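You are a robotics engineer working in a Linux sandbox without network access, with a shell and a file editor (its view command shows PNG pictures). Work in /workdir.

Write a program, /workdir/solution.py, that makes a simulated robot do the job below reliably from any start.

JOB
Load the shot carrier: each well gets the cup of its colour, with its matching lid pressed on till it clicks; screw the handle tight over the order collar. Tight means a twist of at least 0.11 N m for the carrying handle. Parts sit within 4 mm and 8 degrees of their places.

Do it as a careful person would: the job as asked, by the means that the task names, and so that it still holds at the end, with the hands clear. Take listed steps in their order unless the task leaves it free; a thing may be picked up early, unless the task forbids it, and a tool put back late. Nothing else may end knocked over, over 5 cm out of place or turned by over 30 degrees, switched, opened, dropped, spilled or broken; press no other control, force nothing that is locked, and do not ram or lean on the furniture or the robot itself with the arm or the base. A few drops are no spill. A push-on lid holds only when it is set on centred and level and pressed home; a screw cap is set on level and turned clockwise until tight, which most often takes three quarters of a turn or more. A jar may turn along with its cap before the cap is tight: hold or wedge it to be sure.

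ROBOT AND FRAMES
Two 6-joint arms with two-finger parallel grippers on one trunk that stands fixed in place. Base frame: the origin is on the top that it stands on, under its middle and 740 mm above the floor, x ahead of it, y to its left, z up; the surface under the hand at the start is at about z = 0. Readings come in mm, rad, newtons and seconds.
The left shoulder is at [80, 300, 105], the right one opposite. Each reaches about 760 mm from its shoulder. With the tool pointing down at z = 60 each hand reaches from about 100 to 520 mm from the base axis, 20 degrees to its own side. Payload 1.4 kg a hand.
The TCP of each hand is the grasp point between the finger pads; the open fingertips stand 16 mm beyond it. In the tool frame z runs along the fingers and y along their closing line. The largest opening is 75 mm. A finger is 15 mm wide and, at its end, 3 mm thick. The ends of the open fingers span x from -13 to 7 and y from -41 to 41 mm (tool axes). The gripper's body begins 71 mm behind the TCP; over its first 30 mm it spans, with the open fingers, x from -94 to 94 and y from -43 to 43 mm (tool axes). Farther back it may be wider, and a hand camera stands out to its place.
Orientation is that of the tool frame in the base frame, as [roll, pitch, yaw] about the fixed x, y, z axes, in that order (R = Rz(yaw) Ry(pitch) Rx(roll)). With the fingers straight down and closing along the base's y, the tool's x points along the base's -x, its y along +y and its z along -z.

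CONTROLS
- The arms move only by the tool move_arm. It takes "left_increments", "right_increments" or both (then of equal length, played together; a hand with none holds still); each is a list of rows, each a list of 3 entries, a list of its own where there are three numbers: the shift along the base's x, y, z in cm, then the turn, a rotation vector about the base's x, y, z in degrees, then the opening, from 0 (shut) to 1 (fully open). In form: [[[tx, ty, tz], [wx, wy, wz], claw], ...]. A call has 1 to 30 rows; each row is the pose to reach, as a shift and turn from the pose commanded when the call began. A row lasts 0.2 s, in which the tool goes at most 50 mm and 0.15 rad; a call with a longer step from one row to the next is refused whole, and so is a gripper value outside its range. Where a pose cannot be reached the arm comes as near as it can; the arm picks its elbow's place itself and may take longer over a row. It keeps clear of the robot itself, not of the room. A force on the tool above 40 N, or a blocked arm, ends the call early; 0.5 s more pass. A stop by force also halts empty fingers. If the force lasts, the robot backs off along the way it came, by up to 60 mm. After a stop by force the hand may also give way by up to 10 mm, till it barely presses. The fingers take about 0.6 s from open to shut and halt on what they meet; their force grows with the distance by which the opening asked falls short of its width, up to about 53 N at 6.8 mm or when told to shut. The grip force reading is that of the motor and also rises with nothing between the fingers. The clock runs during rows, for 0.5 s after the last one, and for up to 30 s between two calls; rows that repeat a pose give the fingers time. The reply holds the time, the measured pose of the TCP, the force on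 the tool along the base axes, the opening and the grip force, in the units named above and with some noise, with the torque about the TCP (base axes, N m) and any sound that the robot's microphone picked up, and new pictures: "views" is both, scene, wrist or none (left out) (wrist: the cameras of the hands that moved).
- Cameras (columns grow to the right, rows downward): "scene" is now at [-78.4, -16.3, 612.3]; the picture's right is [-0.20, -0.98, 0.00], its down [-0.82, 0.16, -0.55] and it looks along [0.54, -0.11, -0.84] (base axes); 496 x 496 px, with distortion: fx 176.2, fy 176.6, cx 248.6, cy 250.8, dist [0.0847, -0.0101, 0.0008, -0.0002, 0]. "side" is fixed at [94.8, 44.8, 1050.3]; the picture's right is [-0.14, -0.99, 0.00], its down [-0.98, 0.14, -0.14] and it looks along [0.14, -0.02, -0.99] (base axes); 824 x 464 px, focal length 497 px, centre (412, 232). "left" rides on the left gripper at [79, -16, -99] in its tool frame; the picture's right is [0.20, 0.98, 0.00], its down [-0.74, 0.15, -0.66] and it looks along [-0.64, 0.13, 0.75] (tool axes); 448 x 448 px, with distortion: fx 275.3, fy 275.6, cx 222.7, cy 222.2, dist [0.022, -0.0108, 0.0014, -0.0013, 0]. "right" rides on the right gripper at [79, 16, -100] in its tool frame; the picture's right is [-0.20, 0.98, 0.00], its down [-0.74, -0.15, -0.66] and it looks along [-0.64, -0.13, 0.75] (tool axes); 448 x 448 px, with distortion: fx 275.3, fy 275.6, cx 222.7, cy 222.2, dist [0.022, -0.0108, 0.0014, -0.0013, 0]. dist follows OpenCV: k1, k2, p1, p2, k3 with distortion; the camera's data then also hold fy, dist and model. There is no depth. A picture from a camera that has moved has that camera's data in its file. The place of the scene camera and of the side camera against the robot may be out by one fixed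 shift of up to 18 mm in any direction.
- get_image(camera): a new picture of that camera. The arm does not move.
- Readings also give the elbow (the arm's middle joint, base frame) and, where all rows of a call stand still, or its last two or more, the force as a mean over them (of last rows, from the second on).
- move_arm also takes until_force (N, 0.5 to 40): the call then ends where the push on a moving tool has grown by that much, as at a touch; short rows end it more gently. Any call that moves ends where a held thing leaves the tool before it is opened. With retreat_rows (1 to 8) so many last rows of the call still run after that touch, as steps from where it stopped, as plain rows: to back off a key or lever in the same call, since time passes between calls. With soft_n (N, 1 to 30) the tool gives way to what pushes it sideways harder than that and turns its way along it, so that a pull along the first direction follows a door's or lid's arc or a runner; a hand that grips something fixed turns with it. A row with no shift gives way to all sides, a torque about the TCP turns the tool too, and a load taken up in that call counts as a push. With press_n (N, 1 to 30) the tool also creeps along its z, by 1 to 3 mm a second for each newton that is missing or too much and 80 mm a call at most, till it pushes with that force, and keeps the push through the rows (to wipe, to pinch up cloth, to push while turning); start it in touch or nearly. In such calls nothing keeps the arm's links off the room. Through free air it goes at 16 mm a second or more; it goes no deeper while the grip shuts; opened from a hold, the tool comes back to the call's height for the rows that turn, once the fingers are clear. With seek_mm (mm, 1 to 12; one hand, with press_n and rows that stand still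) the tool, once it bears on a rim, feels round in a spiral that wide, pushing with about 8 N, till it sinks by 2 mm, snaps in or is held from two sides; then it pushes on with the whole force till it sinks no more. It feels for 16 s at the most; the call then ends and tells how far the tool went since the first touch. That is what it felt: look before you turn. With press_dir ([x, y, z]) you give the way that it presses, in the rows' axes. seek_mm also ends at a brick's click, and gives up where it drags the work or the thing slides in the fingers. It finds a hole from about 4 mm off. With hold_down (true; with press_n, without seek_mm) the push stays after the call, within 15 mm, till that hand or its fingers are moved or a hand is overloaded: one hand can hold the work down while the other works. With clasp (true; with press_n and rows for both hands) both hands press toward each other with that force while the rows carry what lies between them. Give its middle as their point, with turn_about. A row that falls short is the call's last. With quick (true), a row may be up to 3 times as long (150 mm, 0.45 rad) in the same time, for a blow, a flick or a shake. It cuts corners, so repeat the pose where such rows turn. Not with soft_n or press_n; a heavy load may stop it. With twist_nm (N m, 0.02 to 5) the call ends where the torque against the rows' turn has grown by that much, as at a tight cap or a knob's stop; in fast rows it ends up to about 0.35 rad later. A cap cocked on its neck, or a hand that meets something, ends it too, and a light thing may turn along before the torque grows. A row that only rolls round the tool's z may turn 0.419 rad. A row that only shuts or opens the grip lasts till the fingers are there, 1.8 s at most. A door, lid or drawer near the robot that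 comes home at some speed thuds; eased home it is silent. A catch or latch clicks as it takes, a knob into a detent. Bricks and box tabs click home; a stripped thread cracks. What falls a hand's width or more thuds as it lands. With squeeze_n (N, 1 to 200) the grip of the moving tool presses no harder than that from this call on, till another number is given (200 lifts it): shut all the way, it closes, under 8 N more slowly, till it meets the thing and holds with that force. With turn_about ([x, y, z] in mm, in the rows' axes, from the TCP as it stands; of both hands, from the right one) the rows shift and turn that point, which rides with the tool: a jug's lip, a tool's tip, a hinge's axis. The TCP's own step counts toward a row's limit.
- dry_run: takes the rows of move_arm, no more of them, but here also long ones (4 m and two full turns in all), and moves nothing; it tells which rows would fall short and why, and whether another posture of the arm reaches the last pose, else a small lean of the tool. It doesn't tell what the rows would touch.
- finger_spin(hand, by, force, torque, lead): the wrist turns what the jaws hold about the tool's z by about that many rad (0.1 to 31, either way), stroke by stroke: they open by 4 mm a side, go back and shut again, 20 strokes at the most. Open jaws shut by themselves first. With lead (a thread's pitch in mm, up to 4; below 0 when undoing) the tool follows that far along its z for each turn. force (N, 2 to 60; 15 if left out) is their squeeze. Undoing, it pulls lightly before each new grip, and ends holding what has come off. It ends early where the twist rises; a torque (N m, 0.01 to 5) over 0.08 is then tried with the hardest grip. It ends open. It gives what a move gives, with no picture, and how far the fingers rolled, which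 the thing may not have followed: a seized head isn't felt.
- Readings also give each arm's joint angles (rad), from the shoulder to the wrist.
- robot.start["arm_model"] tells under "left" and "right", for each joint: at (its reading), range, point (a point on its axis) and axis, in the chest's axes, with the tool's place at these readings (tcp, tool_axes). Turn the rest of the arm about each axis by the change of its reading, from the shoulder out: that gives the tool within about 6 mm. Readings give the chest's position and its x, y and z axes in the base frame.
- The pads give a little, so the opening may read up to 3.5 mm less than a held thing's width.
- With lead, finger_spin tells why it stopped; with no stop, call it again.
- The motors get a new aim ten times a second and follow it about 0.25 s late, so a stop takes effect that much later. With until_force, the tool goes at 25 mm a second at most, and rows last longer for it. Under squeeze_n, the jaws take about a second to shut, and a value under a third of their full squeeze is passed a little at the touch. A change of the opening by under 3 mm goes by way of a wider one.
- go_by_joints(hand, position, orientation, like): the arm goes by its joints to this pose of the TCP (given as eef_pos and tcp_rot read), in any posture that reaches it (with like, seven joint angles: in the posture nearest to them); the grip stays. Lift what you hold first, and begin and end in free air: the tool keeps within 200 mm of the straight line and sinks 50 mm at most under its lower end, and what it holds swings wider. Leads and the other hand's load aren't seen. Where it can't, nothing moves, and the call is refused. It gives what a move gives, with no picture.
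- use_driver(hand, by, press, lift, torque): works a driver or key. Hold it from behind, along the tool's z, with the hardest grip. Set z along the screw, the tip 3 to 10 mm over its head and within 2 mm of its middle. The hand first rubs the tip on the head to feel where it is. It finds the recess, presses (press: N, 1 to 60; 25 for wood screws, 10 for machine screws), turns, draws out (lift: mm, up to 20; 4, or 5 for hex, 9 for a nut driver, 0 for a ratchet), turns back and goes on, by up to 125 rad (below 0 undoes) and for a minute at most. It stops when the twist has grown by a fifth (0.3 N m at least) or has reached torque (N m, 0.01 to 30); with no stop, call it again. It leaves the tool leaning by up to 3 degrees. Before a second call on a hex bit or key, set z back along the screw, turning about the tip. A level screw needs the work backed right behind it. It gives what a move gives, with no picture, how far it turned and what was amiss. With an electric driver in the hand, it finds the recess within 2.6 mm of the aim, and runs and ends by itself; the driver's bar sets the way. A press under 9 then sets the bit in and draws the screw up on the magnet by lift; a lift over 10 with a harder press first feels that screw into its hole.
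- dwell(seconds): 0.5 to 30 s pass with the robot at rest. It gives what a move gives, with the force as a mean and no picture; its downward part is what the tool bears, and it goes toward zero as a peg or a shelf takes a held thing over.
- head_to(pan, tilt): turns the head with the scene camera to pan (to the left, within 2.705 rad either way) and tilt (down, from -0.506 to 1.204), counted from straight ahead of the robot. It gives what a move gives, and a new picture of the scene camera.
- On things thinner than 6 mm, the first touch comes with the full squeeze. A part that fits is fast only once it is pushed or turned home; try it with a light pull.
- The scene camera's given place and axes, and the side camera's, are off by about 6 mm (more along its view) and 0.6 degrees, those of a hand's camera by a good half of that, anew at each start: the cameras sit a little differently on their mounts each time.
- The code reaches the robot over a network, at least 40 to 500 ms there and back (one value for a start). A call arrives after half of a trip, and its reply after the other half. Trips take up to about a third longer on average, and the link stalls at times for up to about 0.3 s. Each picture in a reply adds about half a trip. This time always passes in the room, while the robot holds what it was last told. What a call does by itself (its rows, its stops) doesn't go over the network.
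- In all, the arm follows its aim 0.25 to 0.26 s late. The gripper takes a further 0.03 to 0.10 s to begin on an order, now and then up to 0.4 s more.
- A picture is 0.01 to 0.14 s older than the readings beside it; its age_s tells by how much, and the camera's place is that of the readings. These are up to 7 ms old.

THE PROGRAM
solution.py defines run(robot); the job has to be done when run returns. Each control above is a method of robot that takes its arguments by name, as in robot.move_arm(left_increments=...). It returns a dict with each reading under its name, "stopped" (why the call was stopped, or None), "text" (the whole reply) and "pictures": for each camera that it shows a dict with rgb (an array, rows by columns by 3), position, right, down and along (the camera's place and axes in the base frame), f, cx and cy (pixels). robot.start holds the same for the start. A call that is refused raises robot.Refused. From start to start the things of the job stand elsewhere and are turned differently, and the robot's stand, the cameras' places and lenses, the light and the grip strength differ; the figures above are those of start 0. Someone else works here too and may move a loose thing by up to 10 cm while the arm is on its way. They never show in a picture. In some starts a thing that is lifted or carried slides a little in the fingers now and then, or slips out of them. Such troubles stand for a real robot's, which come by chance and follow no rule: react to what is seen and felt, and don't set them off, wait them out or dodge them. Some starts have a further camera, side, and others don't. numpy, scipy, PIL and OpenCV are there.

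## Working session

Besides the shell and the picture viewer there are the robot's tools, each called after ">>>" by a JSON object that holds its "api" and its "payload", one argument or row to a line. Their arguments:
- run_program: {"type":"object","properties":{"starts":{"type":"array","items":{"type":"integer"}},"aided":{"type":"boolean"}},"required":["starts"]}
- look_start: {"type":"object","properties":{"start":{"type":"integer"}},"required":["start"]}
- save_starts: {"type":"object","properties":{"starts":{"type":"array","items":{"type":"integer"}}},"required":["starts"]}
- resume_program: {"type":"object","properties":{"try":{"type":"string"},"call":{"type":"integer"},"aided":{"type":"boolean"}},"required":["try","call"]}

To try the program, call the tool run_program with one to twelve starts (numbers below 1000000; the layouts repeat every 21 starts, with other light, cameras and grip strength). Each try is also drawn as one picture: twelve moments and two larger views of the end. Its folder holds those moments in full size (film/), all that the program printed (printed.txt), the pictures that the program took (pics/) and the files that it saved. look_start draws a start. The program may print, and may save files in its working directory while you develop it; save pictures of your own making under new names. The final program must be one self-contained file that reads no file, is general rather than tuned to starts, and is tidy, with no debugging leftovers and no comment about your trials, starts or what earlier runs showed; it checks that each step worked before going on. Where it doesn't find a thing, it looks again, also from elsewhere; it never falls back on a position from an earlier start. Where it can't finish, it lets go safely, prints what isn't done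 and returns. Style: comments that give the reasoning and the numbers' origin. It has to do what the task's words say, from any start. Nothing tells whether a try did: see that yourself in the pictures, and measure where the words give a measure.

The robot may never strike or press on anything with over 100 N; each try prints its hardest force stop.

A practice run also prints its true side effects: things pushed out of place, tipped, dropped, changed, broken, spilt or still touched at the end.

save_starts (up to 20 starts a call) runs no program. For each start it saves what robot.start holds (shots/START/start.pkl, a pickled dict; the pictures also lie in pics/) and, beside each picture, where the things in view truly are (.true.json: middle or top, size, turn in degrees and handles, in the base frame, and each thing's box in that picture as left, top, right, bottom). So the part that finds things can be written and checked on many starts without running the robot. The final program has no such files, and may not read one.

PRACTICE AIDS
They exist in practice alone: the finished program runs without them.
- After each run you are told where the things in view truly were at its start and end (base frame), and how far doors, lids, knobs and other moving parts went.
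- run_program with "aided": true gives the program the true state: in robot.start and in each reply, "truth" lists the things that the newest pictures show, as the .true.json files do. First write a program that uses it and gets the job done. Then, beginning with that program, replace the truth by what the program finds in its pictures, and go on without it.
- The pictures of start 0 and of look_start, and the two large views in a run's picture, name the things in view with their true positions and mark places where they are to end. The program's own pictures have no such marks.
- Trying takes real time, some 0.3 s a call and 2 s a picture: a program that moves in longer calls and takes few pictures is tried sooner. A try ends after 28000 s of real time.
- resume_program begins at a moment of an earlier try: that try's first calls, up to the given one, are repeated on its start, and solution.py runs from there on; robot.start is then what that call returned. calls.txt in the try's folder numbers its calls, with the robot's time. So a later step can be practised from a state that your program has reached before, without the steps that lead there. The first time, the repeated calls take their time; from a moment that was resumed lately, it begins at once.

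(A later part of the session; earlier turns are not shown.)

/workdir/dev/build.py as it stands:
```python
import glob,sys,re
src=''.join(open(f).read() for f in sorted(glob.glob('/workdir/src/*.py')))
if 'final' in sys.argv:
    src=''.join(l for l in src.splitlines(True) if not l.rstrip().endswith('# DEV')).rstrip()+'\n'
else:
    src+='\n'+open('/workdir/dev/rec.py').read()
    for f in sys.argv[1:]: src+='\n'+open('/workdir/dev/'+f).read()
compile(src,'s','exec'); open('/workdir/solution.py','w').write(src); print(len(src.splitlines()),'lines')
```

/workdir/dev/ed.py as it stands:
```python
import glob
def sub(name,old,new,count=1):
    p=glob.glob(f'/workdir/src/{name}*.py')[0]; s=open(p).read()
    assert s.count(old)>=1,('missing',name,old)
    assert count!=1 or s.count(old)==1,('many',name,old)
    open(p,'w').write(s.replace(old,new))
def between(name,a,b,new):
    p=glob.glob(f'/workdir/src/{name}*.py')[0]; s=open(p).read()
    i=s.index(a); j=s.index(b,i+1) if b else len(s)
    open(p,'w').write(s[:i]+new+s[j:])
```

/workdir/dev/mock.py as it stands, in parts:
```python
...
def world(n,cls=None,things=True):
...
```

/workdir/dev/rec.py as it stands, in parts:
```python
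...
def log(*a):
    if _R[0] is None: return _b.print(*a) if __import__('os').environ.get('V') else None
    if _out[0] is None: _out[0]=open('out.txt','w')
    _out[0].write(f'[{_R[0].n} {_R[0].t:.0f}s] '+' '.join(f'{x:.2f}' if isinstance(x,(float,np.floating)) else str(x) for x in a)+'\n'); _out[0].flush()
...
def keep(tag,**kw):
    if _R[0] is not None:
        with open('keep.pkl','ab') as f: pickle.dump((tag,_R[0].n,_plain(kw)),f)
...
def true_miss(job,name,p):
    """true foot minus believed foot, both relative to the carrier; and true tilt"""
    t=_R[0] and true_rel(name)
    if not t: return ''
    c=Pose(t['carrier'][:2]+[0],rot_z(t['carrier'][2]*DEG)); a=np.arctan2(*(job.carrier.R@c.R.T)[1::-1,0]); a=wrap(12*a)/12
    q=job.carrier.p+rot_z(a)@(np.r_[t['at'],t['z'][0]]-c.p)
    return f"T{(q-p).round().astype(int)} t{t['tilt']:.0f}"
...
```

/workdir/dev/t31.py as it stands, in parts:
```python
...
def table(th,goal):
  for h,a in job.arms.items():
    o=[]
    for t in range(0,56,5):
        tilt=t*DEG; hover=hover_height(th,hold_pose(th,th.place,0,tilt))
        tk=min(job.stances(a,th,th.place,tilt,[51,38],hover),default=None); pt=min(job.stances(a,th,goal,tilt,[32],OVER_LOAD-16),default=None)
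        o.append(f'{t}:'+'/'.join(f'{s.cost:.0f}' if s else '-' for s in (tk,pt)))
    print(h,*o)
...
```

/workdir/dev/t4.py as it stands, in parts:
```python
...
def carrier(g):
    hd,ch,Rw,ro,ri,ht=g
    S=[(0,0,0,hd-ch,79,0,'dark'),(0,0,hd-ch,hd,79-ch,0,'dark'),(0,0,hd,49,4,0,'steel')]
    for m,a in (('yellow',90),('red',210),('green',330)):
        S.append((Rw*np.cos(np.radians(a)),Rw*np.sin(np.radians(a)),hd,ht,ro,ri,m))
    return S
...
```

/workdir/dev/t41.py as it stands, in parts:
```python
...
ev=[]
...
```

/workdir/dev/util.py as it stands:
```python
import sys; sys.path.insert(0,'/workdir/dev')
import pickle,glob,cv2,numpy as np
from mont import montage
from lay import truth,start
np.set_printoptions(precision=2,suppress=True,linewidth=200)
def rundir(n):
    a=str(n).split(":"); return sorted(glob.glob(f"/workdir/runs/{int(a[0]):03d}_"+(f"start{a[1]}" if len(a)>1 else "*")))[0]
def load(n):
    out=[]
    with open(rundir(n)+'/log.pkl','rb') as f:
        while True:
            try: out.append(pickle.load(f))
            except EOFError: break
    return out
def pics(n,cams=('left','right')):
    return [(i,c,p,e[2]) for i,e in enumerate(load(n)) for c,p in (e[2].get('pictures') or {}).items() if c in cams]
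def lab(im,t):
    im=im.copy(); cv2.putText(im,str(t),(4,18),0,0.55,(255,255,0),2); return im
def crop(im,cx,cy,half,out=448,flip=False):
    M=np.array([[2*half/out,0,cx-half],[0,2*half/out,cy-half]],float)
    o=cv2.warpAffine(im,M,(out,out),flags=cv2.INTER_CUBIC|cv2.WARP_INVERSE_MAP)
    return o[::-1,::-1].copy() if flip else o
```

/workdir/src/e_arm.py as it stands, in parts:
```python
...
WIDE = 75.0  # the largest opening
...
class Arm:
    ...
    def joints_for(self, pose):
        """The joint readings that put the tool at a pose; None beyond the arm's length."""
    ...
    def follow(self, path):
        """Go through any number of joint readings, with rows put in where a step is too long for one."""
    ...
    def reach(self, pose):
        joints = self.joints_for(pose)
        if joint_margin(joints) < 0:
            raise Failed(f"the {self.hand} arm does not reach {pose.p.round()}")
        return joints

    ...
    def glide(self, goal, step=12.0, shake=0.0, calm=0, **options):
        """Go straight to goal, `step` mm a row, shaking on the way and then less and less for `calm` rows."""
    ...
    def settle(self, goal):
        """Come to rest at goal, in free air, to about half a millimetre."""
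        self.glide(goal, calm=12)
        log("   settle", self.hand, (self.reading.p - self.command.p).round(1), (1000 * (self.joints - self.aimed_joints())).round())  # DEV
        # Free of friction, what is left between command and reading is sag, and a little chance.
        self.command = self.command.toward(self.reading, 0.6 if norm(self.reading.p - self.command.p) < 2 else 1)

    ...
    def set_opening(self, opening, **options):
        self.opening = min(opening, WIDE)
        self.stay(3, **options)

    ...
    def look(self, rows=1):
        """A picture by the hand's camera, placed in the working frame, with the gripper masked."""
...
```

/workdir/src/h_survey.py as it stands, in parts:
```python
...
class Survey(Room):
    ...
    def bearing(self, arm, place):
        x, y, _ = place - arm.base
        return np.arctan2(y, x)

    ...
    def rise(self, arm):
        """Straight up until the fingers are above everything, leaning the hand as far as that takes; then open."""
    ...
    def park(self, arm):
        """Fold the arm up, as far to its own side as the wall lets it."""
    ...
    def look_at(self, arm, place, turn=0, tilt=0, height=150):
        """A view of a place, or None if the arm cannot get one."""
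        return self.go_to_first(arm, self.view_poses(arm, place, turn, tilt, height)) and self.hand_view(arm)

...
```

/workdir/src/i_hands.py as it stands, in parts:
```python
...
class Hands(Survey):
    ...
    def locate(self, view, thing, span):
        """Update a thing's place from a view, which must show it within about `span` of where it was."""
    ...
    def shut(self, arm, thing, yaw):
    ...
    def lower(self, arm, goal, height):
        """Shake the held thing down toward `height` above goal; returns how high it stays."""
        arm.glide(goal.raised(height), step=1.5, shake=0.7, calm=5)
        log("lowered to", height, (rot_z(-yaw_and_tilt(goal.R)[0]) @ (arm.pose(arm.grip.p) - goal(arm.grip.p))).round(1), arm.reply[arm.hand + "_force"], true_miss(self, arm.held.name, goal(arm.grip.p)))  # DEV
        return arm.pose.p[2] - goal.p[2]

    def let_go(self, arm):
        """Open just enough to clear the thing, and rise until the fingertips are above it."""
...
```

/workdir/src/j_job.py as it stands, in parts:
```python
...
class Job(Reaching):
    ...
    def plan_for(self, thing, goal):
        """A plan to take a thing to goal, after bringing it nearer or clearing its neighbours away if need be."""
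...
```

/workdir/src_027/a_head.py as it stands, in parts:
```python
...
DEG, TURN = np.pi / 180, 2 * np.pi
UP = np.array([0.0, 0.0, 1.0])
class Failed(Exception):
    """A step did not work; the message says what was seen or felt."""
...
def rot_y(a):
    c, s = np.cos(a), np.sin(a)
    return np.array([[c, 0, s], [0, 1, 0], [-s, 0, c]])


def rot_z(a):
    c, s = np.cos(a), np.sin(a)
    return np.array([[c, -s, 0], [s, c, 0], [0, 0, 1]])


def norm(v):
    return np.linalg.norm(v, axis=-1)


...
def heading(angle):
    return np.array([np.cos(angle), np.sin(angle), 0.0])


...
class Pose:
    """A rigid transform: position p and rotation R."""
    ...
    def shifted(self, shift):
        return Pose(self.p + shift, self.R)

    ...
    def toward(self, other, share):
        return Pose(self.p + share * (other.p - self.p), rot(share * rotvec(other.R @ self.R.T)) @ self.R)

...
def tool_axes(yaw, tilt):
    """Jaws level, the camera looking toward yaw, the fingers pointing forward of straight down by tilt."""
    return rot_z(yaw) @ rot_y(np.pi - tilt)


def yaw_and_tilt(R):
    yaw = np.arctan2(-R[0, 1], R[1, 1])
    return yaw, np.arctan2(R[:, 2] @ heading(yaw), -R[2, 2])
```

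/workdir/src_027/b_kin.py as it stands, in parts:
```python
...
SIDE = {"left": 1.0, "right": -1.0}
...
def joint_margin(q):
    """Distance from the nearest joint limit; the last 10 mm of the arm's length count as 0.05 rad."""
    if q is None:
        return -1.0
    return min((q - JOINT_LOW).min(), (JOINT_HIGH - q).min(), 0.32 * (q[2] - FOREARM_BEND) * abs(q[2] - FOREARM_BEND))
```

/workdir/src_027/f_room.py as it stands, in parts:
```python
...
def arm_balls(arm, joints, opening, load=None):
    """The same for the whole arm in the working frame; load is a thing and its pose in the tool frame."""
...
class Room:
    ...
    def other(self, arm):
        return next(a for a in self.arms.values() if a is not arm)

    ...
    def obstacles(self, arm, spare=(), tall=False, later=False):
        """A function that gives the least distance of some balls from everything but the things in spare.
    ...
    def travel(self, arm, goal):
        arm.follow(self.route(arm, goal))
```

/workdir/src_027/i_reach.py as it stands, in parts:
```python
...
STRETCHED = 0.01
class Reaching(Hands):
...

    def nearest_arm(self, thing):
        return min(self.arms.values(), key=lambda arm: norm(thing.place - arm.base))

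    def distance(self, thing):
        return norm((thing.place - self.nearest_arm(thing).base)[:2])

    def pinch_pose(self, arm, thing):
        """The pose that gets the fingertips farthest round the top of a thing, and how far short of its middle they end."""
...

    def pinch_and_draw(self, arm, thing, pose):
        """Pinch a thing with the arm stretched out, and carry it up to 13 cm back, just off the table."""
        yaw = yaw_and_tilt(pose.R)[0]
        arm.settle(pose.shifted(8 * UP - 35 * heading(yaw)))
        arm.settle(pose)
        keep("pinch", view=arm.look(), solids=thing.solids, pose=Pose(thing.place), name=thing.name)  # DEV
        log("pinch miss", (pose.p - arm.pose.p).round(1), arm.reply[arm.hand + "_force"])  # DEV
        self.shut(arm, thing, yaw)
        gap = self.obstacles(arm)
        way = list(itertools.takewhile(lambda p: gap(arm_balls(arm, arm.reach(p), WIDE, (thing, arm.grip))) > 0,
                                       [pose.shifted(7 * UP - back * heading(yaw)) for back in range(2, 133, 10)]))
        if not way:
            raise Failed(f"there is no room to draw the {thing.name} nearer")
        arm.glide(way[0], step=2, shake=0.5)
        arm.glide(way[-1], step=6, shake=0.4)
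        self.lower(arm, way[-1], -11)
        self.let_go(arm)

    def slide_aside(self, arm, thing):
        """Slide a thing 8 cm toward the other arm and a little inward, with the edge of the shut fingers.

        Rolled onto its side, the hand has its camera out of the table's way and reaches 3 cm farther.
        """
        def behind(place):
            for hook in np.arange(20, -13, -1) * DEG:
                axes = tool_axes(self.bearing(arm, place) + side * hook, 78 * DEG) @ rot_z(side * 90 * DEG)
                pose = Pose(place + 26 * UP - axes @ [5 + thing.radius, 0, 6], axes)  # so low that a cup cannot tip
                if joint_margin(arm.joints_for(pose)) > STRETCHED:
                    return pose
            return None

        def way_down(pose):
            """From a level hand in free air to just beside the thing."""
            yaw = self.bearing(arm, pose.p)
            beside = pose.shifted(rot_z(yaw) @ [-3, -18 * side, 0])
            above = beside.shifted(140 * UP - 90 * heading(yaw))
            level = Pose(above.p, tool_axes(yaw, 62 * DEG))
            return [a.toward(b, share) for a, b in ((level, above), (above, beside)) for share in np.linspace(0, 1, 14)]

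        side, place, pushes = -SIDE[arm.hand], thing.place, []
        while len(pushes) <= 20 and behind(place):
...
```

```bash
cd /workdir/dev; cat lib.py; cat t41.py; cat t58.py; ls /workdir /workdir/dev | head -120
```

```text
import glob
_src=''.join(open(f).read() for f in sorted(glob.glob('/workdir/src/*.py')))
exec(compile(_src,'src','exec'))
import sys; sys.path.insert(0,'/workdir/dev')
from util import load,pics,lab,crop,montage,truth,start,rundir
import pickle
def overlay(view,solids,pose,half=None,out=400,text='',edges=True):
    pts,px,n,st=outline(view,solids,pose)
    if len(px)==0: return lab(np.zeros((out,out,3),np.uint8),text)
    c=(px.max(0)+px.min(0))/2; half=half or max(20,(px.max(0)-px.min(0)).max()/2+10)
    im=crop(view.rgb.clip(0,255).astype(np.uint8),c[0],c[1],half,out)
    e,f=find_edges(view,px,n,st,2)
    for P,col in (((e[f],(255,0,255)),) if edges else ())+((px,(0,255,255)),):
        for x,y in (P-c+half)*out/(2*half): cv2.circle(im,(int(round(x)),int(round(y))),1,col,-1)
    return lab(im[::-1,::-1].copy(),text)
def kindof(name):
    w=name.split()
    return (w[2],w[0]) if len(w)==3 else (w[-1],None)
class Fake:
    def __init__(s,start): s.start=start
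    def get_image(s,camera): return s.r
def fakeview(arm,reply):
    arm.robot.r=reply; return arm.look()
def showmask(v):
    im=v.rgb.clip(0,255).astype(np.uint8); cs,_=cv2.findContours((v.hidden>0.5).astype(np.uint8),cv2.RETR_LIST,cv2.CHAIN_APPROX_NONE); cv2.drawContours(im,cs,-1,(0,255,255),1); return im[::-1,::-1].copy()
exec(open('/workdir/dev/rec.py').read())
def _un(x):
    if isinstance(x,tuple):
        if x[0]=='Pose': return Pose(x[1],x[2])
        if x[0]=='Solid': return Solid(*x[1])
        if x[0]=='View':
            v=View.__new__(View); vars(v).update({k:_un(w) for k,w in x[1].items()}); v.rgb=cv2.imdecode(v.rgb,1).astype(np.float32)/np.float32(0.6); v.hidden=np.unpackbits(v.hidden).reshape(v.rgb.shape[:2]).astype(np.float32); v.maps={}; return v
        if x[0]=='Obj':
            c=globals()[x[1]]; o=c.__new__(c); vars(o).update(_un(x[2])); return o
    if isinstance(x,dict): return {k:_un(v) for k,v in x.items()}
    if isinstance(x,list): return [_un(v) for v in x]
    return x
def kept(run,tags=None,lo=0,hi=1e9):
    out=[]
    with open(rundir(run)+'/keep.pkl','rb') as f:
        while True:
            try: tag,n,kw=pickle.load(f)
            except EOFError: break
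            if (tags is None or tag in tags) and lo<=n<=hi: out.append(_types.SimpleNamespace(tag=tag,n=n,**_un(kw)))
    return out
def cached(kind,test=lambda run,tag,n:True):
    for run,tag,n,kw in pickle.load(open(f'/workdir/out/cache_{kind}.pkl','rb')):
        if test(run,tag,n): yield _types.SimpleNamespace(run=run,tag=tag,n=n,**_un(kw))
def sequences(kind,part=0,parts=1):
    cur=[]; i=0
    for k in cached(kind):
        if k.tag=='locate' and k.span==15:
            if cur and i%parts==part: yield cur
            cur=[]; i+=1
        cur.append(k)
    if cur and i%parts==part: yield cur
from mock import *
import lib
# whole-job planning on the mock, with relays
ev=[]
lib.log=lambda *a: ev.append('RELAY '+a[1]+str(a[2][:2])) if a[0]=='relay' else ev.append('PINCH') if a[0]=='pinch miss' else ev.append('SLIDE') if a[0]=='beside' else None
Hands.locate=lambda *a:1; Hands.measure_grip=lambda *a:1; Hands.strays=lambda *a:[]; Arm.is_holding=lambda s: s.held is not None
def whole(job):
    for name,seat in job.seats().items():
        th=job.things[name]; seat=seat+4*UP*(name=='handle')
        try:
            p=job.plan_for(th,job.carrier(seat)); a=p.arm; ev.append(f'{a.hand[0]}{p.tilt/DEG:.0f}/{p.take.cost:.0f}')
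            job.pick(th,p); goal=Pose(job.carrier(seat),rot_z(p.put.yaw))*a.grip.inverse(); job.travel(a,goal.raised(OVER_LOAD-seat[2]-3)); a.settle(goal)
            if th.kind=='lid': a.glide(a.bearing_down(goal,26)); a.glide(goal)
            job.let_go(a); a.set_opening(75)
        except Failed as e:
            ev.append('FAIL '+str(e))
            for a in job.arms.values(): a.held=None
        th.seat=seat; th.place=job.carrier(seat)
if __name__=='__main__':
  for n in map(int,sys.argv[1:]) if len(sys.argv)>1 else range(21):
    t=time.time(); ev.clear(); job=world(n,Job); whole(job); print(n,*ev,'%.0fs'%(time.time()-t))
from lib import *
ims=[]
for run in ('28:127','27:106','26:22','25:22'):
    L=load(run)
    for k in kept(run,['pinch'])[:3]:
        t=Thing('cup','yellow',k.pose.p)
        try: s=Hands.locate(None,k.view,t,8)
        except Failed: s=0
        r=L[k.n][2]; h='left' if 'left' in r['pictures'] else 'right'; T=[x['centre'][:2] for x in r.get('truth') or [] if x['name']=='yellow shot cup']
        print(run,k.n,round(s,2),k.pose.p.round(),(t.place-k.pose.p).round(1),'true',T,'hand',r[h+'_eef_pos'])
        ims.append(overlay(k.view,t.solids,Pose(t.place),half=120,out=300,text=f'{run} {k.n}',edges=False))
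montage(ims,6,'../out/m.png')
/workdir:
dev
out
pics
runs
shots
solution.py
src
src_027
start0

/workdir/dev:
arm0.py
build.py
cache.py
ed.py
embed.py
kin.py
lay.py
lib.py
mock.py
mont.py
o
press.npy
rec.py
s
show.py
state.py
t1.py
t10.py
t11.py
t12.py
t13.py
t14.py
t15.py
t16.py
t17.py
t18.py
t19.py
t2.py
t20.py
t21.py
t22.py
t23.py
t24.py
t25.py
t26.py
t27.py
t28.py
t29.py
t3.py
t30.py
t31.py
t32.py
t33.py
t34.py
t35.py
t36.py
t37.py
t38.py
t39.py
t4.py
t40.py
t41.py
t42.py
t43.py
t44.py
t45.py
t46.py
t47.py
t48.py
t49.py
t5.py
t50.py
t51.py
t52.py
t53.py
t54.py
t55.py
t56.py
t57.py
t58.py
t6.py
t7.py
t8.py
t9.py
util.py
vis0.py
x1.py
x2.py
x3.py
x4.py
x5.py
x6.py
x7.py
```

```bash
cd /workdir/dev; ./o 28:127 "settle" | grep -n -i "yellow cup\|pinch\|FAILED\|beside\|slid aside\|STOPPED" | cut -c1-200 | head -50; cat mock.py; python3 t58.py
```

```text
28:[53 120s] found yellow cup [781. 28. 0.] 0.54 T[10 0 0] t0
33:[89 233s] seek yellow cup 0 3 [791. 35. 0.] 0.72 T[1 -7 0] t0
115:[180 528s] locate yellow cup 0.82 125 [12.4 -3. -5.5] [803. 31.6 -5.5] T[-11 1 6] t0
116:[180 528s] pinch 41.00 66.00 [0.35 1.29 0.5 0.25 1.57 0.01]
117:[183 536s] locate yellow cup 0.63 109 [-2.6 0.7 2.8] [800.4 32.3 -2.7] T[-8 1 3] t0
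118:[183 536s] pinch 39.00 66.00 [0.35 1.28 0.51 0.25 1.57 0.01]
119:[190 562s] beside [-1.7 0.1 -5.2] [1.5, -1.8, -0.2] [785.53 -29.95 -2.73]
120:[192 568s] slid aside [-2.4 -5.1 -4.7] T[-5 13 3] t0
121:[199 598s] locate yellow cup 0.87 132 [10.6 11.1 -0.3] [796.1 -18.8 -0.3] T[-15 2 0] t0
122:[199 598s] pinch 27.00 66.00 [0.41 1.28 0.5 0.16 1.59 0. ]
123:[202 606s] locate yellow cup 0.60 121 [10.5 0.1 4.4] [806.6 -18.7 4.2] T[-26 1 -4] t0
124:[202 606s] pinch 39.00 66.00 [0.4 1.26 0.54 0.15 1.59 -0. ]
125:[202 606s] FAILED there is no room to slide the yellow cup nearer
126:[209 621s] seek yellow cup 0 3 [797. -21. 0.] 0.80 T[-16 3 0] t0
127:[211 626s] locate yellow cup 0.85 129 [4. 0. -0.6] [801.1 -20.5 -0.6] T[-20 3 1] t0
128:[211 626s] pinch 31.00 66.00 [0.4 1.28 0.5 0.15 1.59 -0. ]
129:[214 634s] locate yellow cup 0.60 118 [6. 2.7 4.4] [807.1 -17.9 3.9] T[-26 1 -4] t0
130:[214 634s] pinch 39.00 66.00 [0.4 1.27 0.52 0.15 1.59 -0. ]
131:[214 634s] FAILED there is no room to slide the yellow cup nearer
132:[221 650s] seek yellow cup 0 3 [797. -20. 0.] 0.78 T[-16 3 0] t0
133:[223 654s] locate yellow cup 0.87 131 [2.5 -0.8 -0.5] [799.2 -20.9 -0.5] T[-18 4 0] t0
134:[223 654s] pinch 29.00 66.00 [0.4 1.28 0.5 0.15 1.59 0. ]
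135:[226 662s] locate yellow cup 0.60 122 [7.2 3.3 4.4] [806.3 -17.7 4. ] T[-26 0 -4] t0
136:[226 662s] pinch 39.00 66.00 [0.4 1.26 0.54 0.15 1.59 -0. ]
137:[226 662s] FAILED there is no room to slide the yellow cup nearer
138:[233 678s] seek yellow cup 0 3 [796. -20. 0.] 0.79 T[-15 2 0] t0
139:[235 682s] locate yellow cup 0.89 134 [2.8 -1.6 0.1] [798.6 -21.3 0.1] T[-18 4 0] t0
140:[235 682s] pinch 29.00 66.00 [0.4 1.28 0.52 0.15 1.59 -0. ]
141:[238 690s] locate yellow cup 0.60 122 [7. 3.3 3.3] [805.6 -18. 3.4] T[-25 1 -3] t0
142:[238 690s] pinch 37.00 66.00 [0.4 1.27 0.51 0.16 1.59 -0. ]
143:[238 690s] FAILED there is no room to slide the yellow cup nearer
144:[245 706s] seek yellow cup 0 3 [797. -20. 0.] 0.79 T[-16 3 0] t0
145:[247 711s] locate yellow cup 0.85 129 [1.4 -2.3 0.8] [798.1 -22.4 0.8] T[-17 5 -1] t0
146:[247 711s] pinch 29.00 66.00 [0.4 1.27 0.53 0.14 1.59 -0. ]
147:[250 719s] locate yellow cup 0.58 119 [9.3 5.9 3.2] [807.4 -16.6 4. ] T[-27 -1 -4] t0
148:[250 719s] pinch 39.00 66.00 [0.4 1.28 0.5 0.16 1.59 0. ]
149:[250 719s] FAILED there is no room to slide the yellow cup nearer
150:[257 732s] seek yellow cup 0 3 [799. -21. 0.] 0.78 T[-19 4 0] t0
151:[259 736s] locate yellow cup 0.87 130 [0.6 -0.2 -0.4] [799.9 -21.2 -0.4] T[-19 4 0] t0
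152:[259 736s] pinch 31.00 66.00 [0.4 1.27 0.53 0.14 1.59 -0. ]
153:[262 744s] locate yellow cup 0.61 127 [6.7 2.1 4.6] [806.6 -19. 4.2] T[-26 2 -4] t0
154:[262 744s] pinch 37.00 66.00 [0.4 1.28 0.49 0.17 1.59 -0. ]
155:[262 744s] FAILED there is no room to slide the yellow cup nearer
156:[269 760s] seek yellow cup 0 3 [796. -21. 0.] 0.78 T[-15 3 0] t0
157:[271 764s] locate yellow cup 0.85 128 [4.5 -0.1 -0.5] [800.4 -20.6 -0.5] T[-20 3 1] t0
158:[271 764s] pinch 31.00 66.00 [0.4 1.27 0.52 0.15 1.59 -0. ]
159:[274 772s] locate yellow cup 0.61 125 [6.5 2.1 4.6] [806.8 -18.5 4.1] T[-26 1 -4] t0
160:[274 772s] pinch 39.00 66.00 [0.4 1.26 0.53 0.15 1.59 -0. ]
161:[274 772s] FAILED there is no room to slide the yellow cup nearer
162:[274 772s] STOPPED there is no room to slide the yellow cup nearer
from lib import *
import time
class Mock:
    Refused=ValueError
    def __init__(s,n):
        s.start=start(n); s.r=dict(s.start); s.rows=0
    def move_arm(s,**kw):
        s.r=dict(s.r); s.r['stopped']=None
        for h in SIDE:
            if h+'_increments' in kw:
                rows=kw[h+'_increments']; assert 1<=len(rows)<=30; s.rows+=len(rows)
                pp,pR=np.zeros(3),np.eye(3)
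                for p,w,c in rows:
                    R=rot(np.array(w)*DEG); assert norm(np.array(p)-pp)<5 and norm(rotvec(R@pR.T))<0.15,(p,pp,norm(rotvec(R@pR.T))); pp,pR=np.array(p),R
                s.r[h+'_eef_pos']=np.array(s.r[h+'_eef_pos'])+10*pp; s.r[h+'_tcp_rot']=Rotation.from_matrix(pR@Rotation.from_euler('xyz',s.r[h+'_tcp_rot']).as_matrix()).as_euler('xyz'); s.r[h+'_grip_width']=75*c
        return s.r
    def get_image(s,camera): return s.r
def world(n,cls=None,things=True):
    job=(cls or Survey)(Mock(n)); T=truth(n); l=T['leaflet']; ly=np.radians(l['yaw']+90)
    job.leaflet=Pose(np.r_[l['centre'][:2],0]-96.5*heading(ly),rot_z(ly)); c=T['shot carrier']; job.carrier=Pose(np.r_[c['centre'][:2],0],rot_z(np.radians(c['yaw']+90)))
    job.wells={c:WELL_CIRCLE*heading(a*DEG)+DECK*UP for c,a in (('yellow',0),('red',120),('green',240))}
    for a in job.arms.values(): job.rise(a)
    for a in job.arms.values(): job.park(a)
    if things:
        for k,t in T.items():
            if k not in('leaflet','shot carrier'):
                th=Thing(*kindof(k),np.r_[t['centre'][:2],0]); job.things[th.name]=th
    return job
def desc(a,P=None):
    P=P or a.pose; y,t=yaw_and_tilt(P.R); d=P.p-arm_base(a.hand); b=np.arctan2(d[1],d[0])
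    return f'b{b/DEG:.0f} r{norm(d[:2]):.0f} z{P.p[2]:.0f} y{wrap(y-b)/DEG:.0f} t{t/DEG:.0f}'
28:127 190 0.58 [800.  32.  -3.] [-3.8  3.4  3.6] true [[767.0, 37.0]] hand [793.5, 81.4, 19.0]
28:127 192 0.63 [786. -30.  -3.] [-1.9 11.9  3.5] true [[755.0, -13.0]] hand [775.0, 10.5, 19.0]
27:106 164 0.56 [775.  42.   4.] [ 4.8 -0.8 -1.1] true [[767.0, 37.0]] hand [786.4, 83.7, 19.5]
27:106 166 0.61 [742. -35.   4.] [ 8.2  4.7 -0.9] true [[741.0, -31.0]] hand [754.7, -4.0, 18.7]
27:106 179 0.86 [756. -26.   1.] [5.6 3.7 3.3] true [[741.0, -31.0]] hand [736.3, -24.8, 75.4]
26:22 164 0.58 [764.  32.   3.] [ 3.6 -1.5 -1.2] true [[767.0, 37.0]] hand [786.6, 84.1, 20.3]
26:22 166 0.68 [729. -44.   3.] [11.8  4.7 -1.4] true [[740.0, -31.0]] hand [754.1, -4.9, 19.4]
26:22 179 0.84 [743. -36.   1.] [2.6 1.2 3.2] true [[740.0, -31.0]] hand [736.1, -25.0, 72.1]
25:22 158 0.6 [764.  31.   3.] [ 4.7 -0.6 -0.5] true [[767.0, 37.0]] hand [786.4, 84.2, 18.8]
25:22 160 0.68 [729. -45.   3.] [8.7 5.  0.4] true [[742.0, -30.0]] hand [755.0, -3.5, 19.2]
25:22 173 0.84 [739. -35.   2.] [5.2 2.8 1. ] true [[742.0, -30.0]] hand [734.4, -26.8, 78.8]
```

View /workdir/out/m.png

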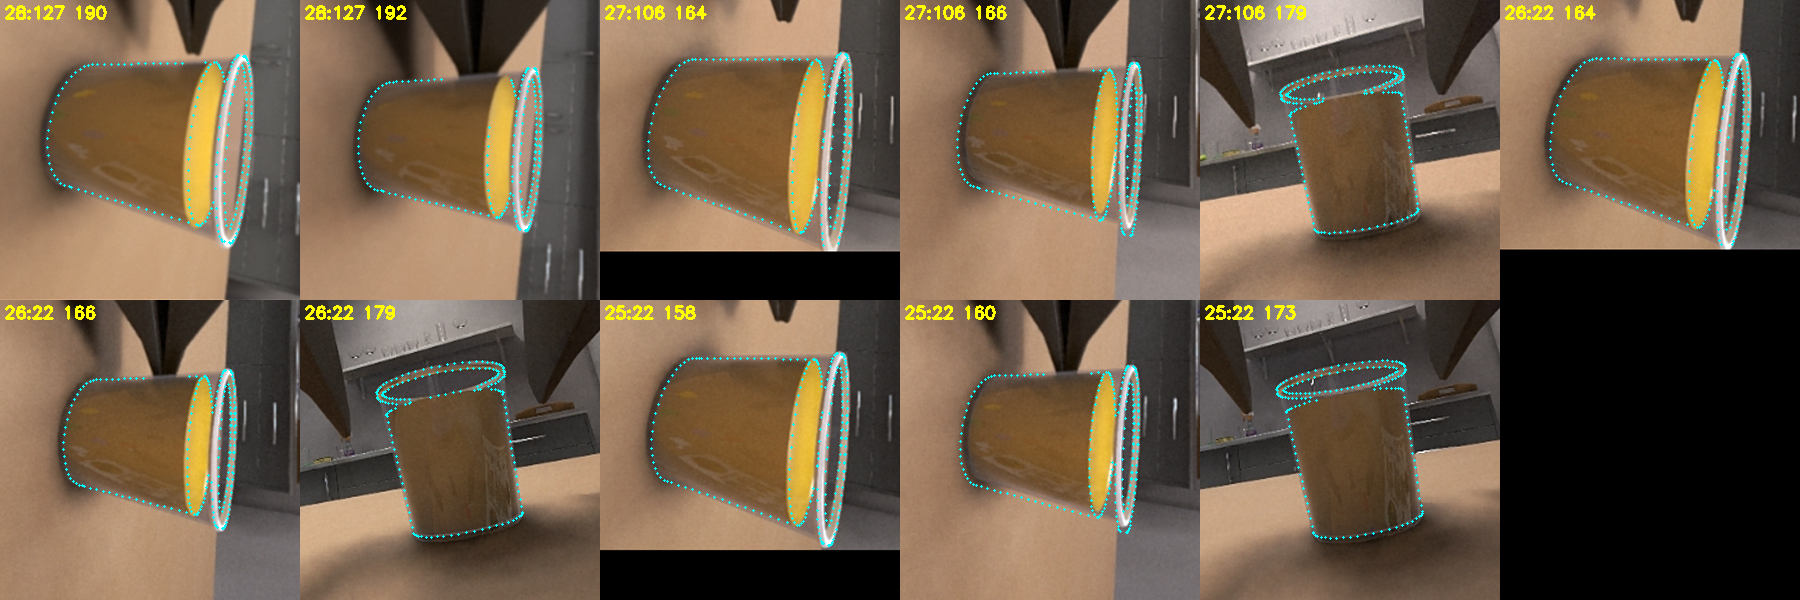

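```bash
cd /workdir/dev; cat > /tmp/e.py <<'EOF'
from ed import *
sub('d_','W[0]','0.3'); sub('d_','W=[0.2]\n','')
between('i_r','    def pinch_and_draw',None,'''    def pinch_and_draw(self, arm, thing, pose):
        """Pinch a thing with the arm stretched out, and carry it up to 13 cm back, just off the table."""
        yaw = yaw_and_tilt(pose.R)[0]
        arm.settle(pose.shifted(8 * UP - 35 * heading(yaw)))
        self.locate(arm.look(), thing, 6)
        pose, short = self.pinch_pose(arm, thing)
        if short > thing.radius / 2:
            return
        arm.settle(pose)
        keep("pinch", view=arm.look(), solids=thing.solids, pose=Pose(thing.place), name=thing.name)  # DEV
        log("pinch miss", (pose.p - arm.pose.p).round(1), arm.reply[arm.hand + "_force"])  # DEV
        self.shut(arm, thing, yaw)
        gap = self.obstacles(arm)
        way = list(itertools.takewhile(lambda p: gap(arm_balls(arm, arm.reach(p), WIDE, (thing, arm.grip))) > 0,
                                       [pose.shifted(7 * UP - back * heading(yaw)) for back in range(2, 133, 10)]))
        if not way:
            raise Failed(f"there is no room to draw the {thing.name} nearer")
        arm.glide(way[0], step=2, shake=0.5)
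        arm.glide(way[-1], step=6, shake=0.4)
        self.lower(arm, way[-1], -11)
        self.let_go(arm)

    def sliding_way(self, arm, thing):
        """The poses that lead down beside a thing, those that slide it and lead up again, and where it then stands."""
        def behind(place):
            for hook in np.arange(20, -13, -1) * DEG:
                axes = tool_axes(self.bearing(arm, place) + side * hook, 78 * DEG) @ rot_z(side * 90 * DEG)
                pose = Pose(place + 26 * UP - axes @ [5 + thing.radius, 0, 6], axes)  # so low that a cup cannot tip
                if joint_margin(arm.joints_for(pose)) > STRETCHED:
                    return pose
            return None

        def way_down(pose):
            """From a level hand in free air to just beside the thing."""
            yaw = self.bearing(arm, pose.p)
            beside = pose.shifted(rot_z(yaw) @ [-3, -18 * side, 0])
            above = beside.shifted(140 * UP - 90 * heading(yaw))
            level = Pose(above.p, tool_axes(yaw, 62 * DEG))
            return [a.toward(b, share) for a, b in ((level, above), (above, beside)) for share in np.linspace(0, 1, 14)]

        def has_room(place):
            pose = behind(place)
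            return (pose and all(gap(arm_balls(arm, arm.reach(p), 0)) > 0 for p in way_down(pose) + [pose])
                    and all(norm(t.place - place) > t.radius + thing.radius for t in self.things.values() if t is not thing))

        side, gap, places = -SIDE[arm.hand], self.obstacles(arm, [thing]), [thing.place]
        while len(places) <= 22 and has_room(places[-1]):
            places.append(places[-1] + 4 * behind(places[-1]).R[:, 0])
        if len(places) < 6:
            raise Failed(f"no hand can get beside the {thing.name} to slide it nearer")
        pushes = [behind(place) for place in places[:-1]]
        down = way_down(pushes[0])
        onward = [down[-1].toward(pushes[0], share) for share in (0.25, 0.5, 0.75)] + pushes
        return down, onward + way_down(pushes[-1])[::-1], places[-2]

    def slide_aside(self, arm, thing):
        """Slide a thing up to 8 cm toward the other arm and a little inward, with the edge of the shut fingers.

        Rolled onto its side, the hand has its camera out of the table's way and reaches 3 cm farther.
        """
        down, _, _ = self.sliding_way(arm, thing)
        self.travel(arm, down[0])
        arm.set_opening(0)
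        arm.follow(map(arm.reach, down[:-1]))
        try:
            arm.settle(down[-2])
            self.locate(arm.look(), thing, 6)
            down, onward, end = self.sliding_way(arm, thing)
        except Failed:
            arm.follow(map(arm.reach, down[-2::-1]))
            raise
        arm.settle(down[-1])
        log("beside", (down[-1].p - arm.pose.p).round(1), arm.reply[arm.hand + "_force"], end)  # DEV
        arm.follow(map(arm.reach, onward))
        thing.place = end
        log("slid aside", len(onward) - 31, true_miss(self, thing.name, end))  # DEV

    def bring_nearer(self, thing):
        arm, self.target = self.nearest_arm(thing), thing
        self.park(self.other(arm))
        view = self.look_at(arm, thing.place)
        if view is None:
            raise Failed(f"no arm gets near the {thing.name}")
        self.locate(view, thing, 15)
        pose, _ = self.pinch_pose(arm, thing)
        closer = Pose(pose.p + 55 * UP - 70 * heading(self.bearing(arm, pose.p)), pose.R @ rot_y(10 * DEG))
        self.travel(arm, closer)
        arm.settle(closer)
        self.locate(arm.look(), thing, 6)
        pose, short = self.pinch_pose(arm, thing)
        if short < thing.radius / 3:  # farther off, a round thing would be squeezed out forward
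            self.pinch_and_draw(arm, thing, pose)
        else:
            self.slide_aside(arm, thing)
        thing.place[2] = 0
        self.rise(arm)


''')
EOF
PYTHONPATH=. python3 /tmp/e.py; cat > t59.py <<'EOF'
from t41 import *
for dx,dy in ((0,0),(8,0),(-12,-50),(0,-50),(12,-50),(-26,-68),(-10,-68),(15,0),(20,0),(-20,60),(-10,-120)):
    job=world(1,Job); th=job.things['yellow cup']; th.place+=[dx,dy,0]; ev.clear(); t=time.time(); p0=th.place.copy()
    try: p=job.plan_for(th,job.carrier(job.wells['yellow'])); r=f'{p.arm.hand} {p.tilt/DEG:.0f}'
    except Failed as e: r=e
    print(p0,ev,th.place.round(),r,round(time.time()-t))
print({k:t.place[:2].round().tolist() for k,t in job.things.items()}, job.leaflet.p, job.carrier.p)
EOF
python3 t59.py
```

```text
[767.  37.   0.] [] [767.  37.   0.] no arm reaches the yellow cup 0
[775.  37.   0.] [] [775.  37.   0.] no arm reaches the yellow cup 0
[755. -13.   0.] [] [755. -13.   0.] no hand can get beside the yellow cup to slide it nearer 0
[767. -13.   0.] [] [767. -13.   0.] no hand can get beside the yellow cup to slide it nearer 0
[779. -13.   0.] [] [779. -13.   0.] no hand can get beside the yellow cup to slide it nearer 0
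[741. -31.   0.] ['PINCH', 'RELAY yellow cup[330.  90.]'] [330.  90.   0.] right 15 11
[757. -31.   0.] [] [757. -31.   0.] no hand can get beside the yellow cup to slide it nearer 0
[782.  37.   0.] [] [782.  37.   0.] no arm reaches the yellow cup 0
[787.  37.   0.] [] [787.  37.   0.] no arm reaches the yellow cup 0
[747.  97.   0.] ['PINCH', 'RELAY yellow cup[360.  90.]'] [360.  90.   0.] right 20 13
[757. -83.   0.] ['PINCH'] [757. -83.   0.] there is no room to draw the yellow cup nearer 0
{'green cup': [600.0, 57.0], 'yellow cup': [757.0, -83.0], 'red cup': [511.0, -194.0], 'collar': [309.0, -210.0], 'green lid': [255.0, 5.0], 'yellow lid': [276.0, 154.0], 'red lid': [76.0, -123.0], 'handle': [87.0, -160.0], 'blue lid': [170.0, -100.0], 'blue cup': [730.0, -120.0]} [ 444.  -260.5    0. ] [415. -53.   0.]
```

```bash
cd /workdir/dev; cat > /tmp/e.py <<'EOF'
from ed import *
sub('i_r','''            pose = behind(place)
            return (pose and all(gap(arm_balls(arm, arm.reach(p), 0)) > 0 for p in way_down(pose) + [pose])
                    and all(norm(t.place - place) > t.radius + thing.radius for t in self.things.values() if t is not thing))
''','''            """For the hand now, and for the fingers that will pinch the thing there."""
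            pose = behind(place)
            return (pose and all(gap(arm_balls(arm, arm.reach(p), 0)) > 0 for p in way_down(pose) + [pose])
                    and all(norm(t.place - place) >= min(t.radius + thing.radius + 35, norm(t.place - thing.place))
                            for t in self.things.values()))
''')
sub('i_r','''    def nearest_arm(self, thing):
        return min(self.arms.values(), key=lambda arm: norm(thing.place - arm.base))

    def distance(self, thing):
        return norm((thing.place - self.nearest_arm(thing).base)[:2])
''','''    def distance(self, thing):
        return min(norm((thing.place - arm.base)[:2]) for arm in self.arms.values())
''')
sub('i_r','''    def bring_nearer(self, thing):
        arm, self.target = self.nearest_arm(thing), thing
''','''    def can_fetch(self, arm, thing):
        try:
            return self.pinch_pose(arm, thing)[1] < thing.radius / 3 or bool(self.sliding_way(arm, thing))
        except Failed:
            return False

    def bring_nearer(self, thing):
        arm = min(self.arms.values(), key=lambda a: (not self.can_fetch(a, thing), norm(thing.place - a.base)))
        self.target = thing
''')
EOF
PYTHONPATH=. python3 /tmp/e.py; cat > t59.py <<'EOF'
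from t41 import *
for dx,dy in ((0,0),(8,0),(-12,-50),(0,-50),(12,-50),(-26,-68),(-10,-68),(15,0),(20,0),(25,0),(-20,60)):
    job=world(1,Job); th=job.things['yellow cup']; th.place+=[dx,dy,0]; ev.clear(); t=time.time(); p0=th.place.copy()
    for n in ('green','red'): c=job.things[n+' cup']; c.seat=job.wells[n]; c.place=job.carrier(c.seat)
    try: p=job.plan_for(th,job.carrier(job.wells['yellow'])); r=f'{p.arm.hand} {p.tilt/DEG:.0f}'
    except Failed as e: r=e
    print(p0,ev,th.place.round(),r,round(time.time()-t))
EOF
sed -i "s/ev.append('SLIDE')/ev.append('SLIDE'+str(a[3][:2].round()))/" t41.py; python3 t59.py
```

```text
[767.  37.   0.] ['SLIDE[720. -33.]', 'PINCH', 'RELAY yellow cup[ 510. -150.]'] [ 510. -150.    0.] right 15 11
[775.  37.   0.] ['SLIDE[737. -33.]', 'PINCH', 'RELAY yellow cup[ 510. -150.]'] [ 510. -150.    0.] right 15 10
[755. -13.   0.] ['SLIDE[743. -34.]', 'PINCH', 'RELAY yellow cup[ 510. -150.]'] [ 510. -150.    0.] right 15 10
[767. -13.   0.] ['SLIDE[757. -39.]'] [757. -39.   0.] no hand can get beside the yellow cup to slide it nearer 2
[779. -13.   0.] [] [779. -13.   0.] no hand can get beside the yellow cup to slide it nearer 0
[741. -31.   0.] ['PINCH', 'RELAY yellow cup[ 510. -150.]'] [ 510. -150.    0.] right 15 9
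[757. -31.   0.] [] [757. -31.   0.] no hand can get beside the yellow cup to slide it nearer 0
[782.  37.   0.] ['SLIDE[751. -37.]', 'PINCH', 'RELAY yellow cup[ 510. -150.]'] [ 510. -150.    0.] right 15 12
[787.  37.   0.] ['SLIDE[762. -39.]'] [762. -39.   0.] no hand can get beside the yellow cup to slide it nearer 3
[792.  37.   0.] ['SLIDE[782.  -6.]'] [782.  -6.   0.] no hand can get beside the yellow cup to slide it nearer 2
[747.  97.   0.] ['PINCH', 'RELAY yellow cup[ 390. -180.]'] [ 390. -180.    0.] right 10 8
```

```bash
cd /workdir/dev; python3 build.py
```

```text
1863 lines
```

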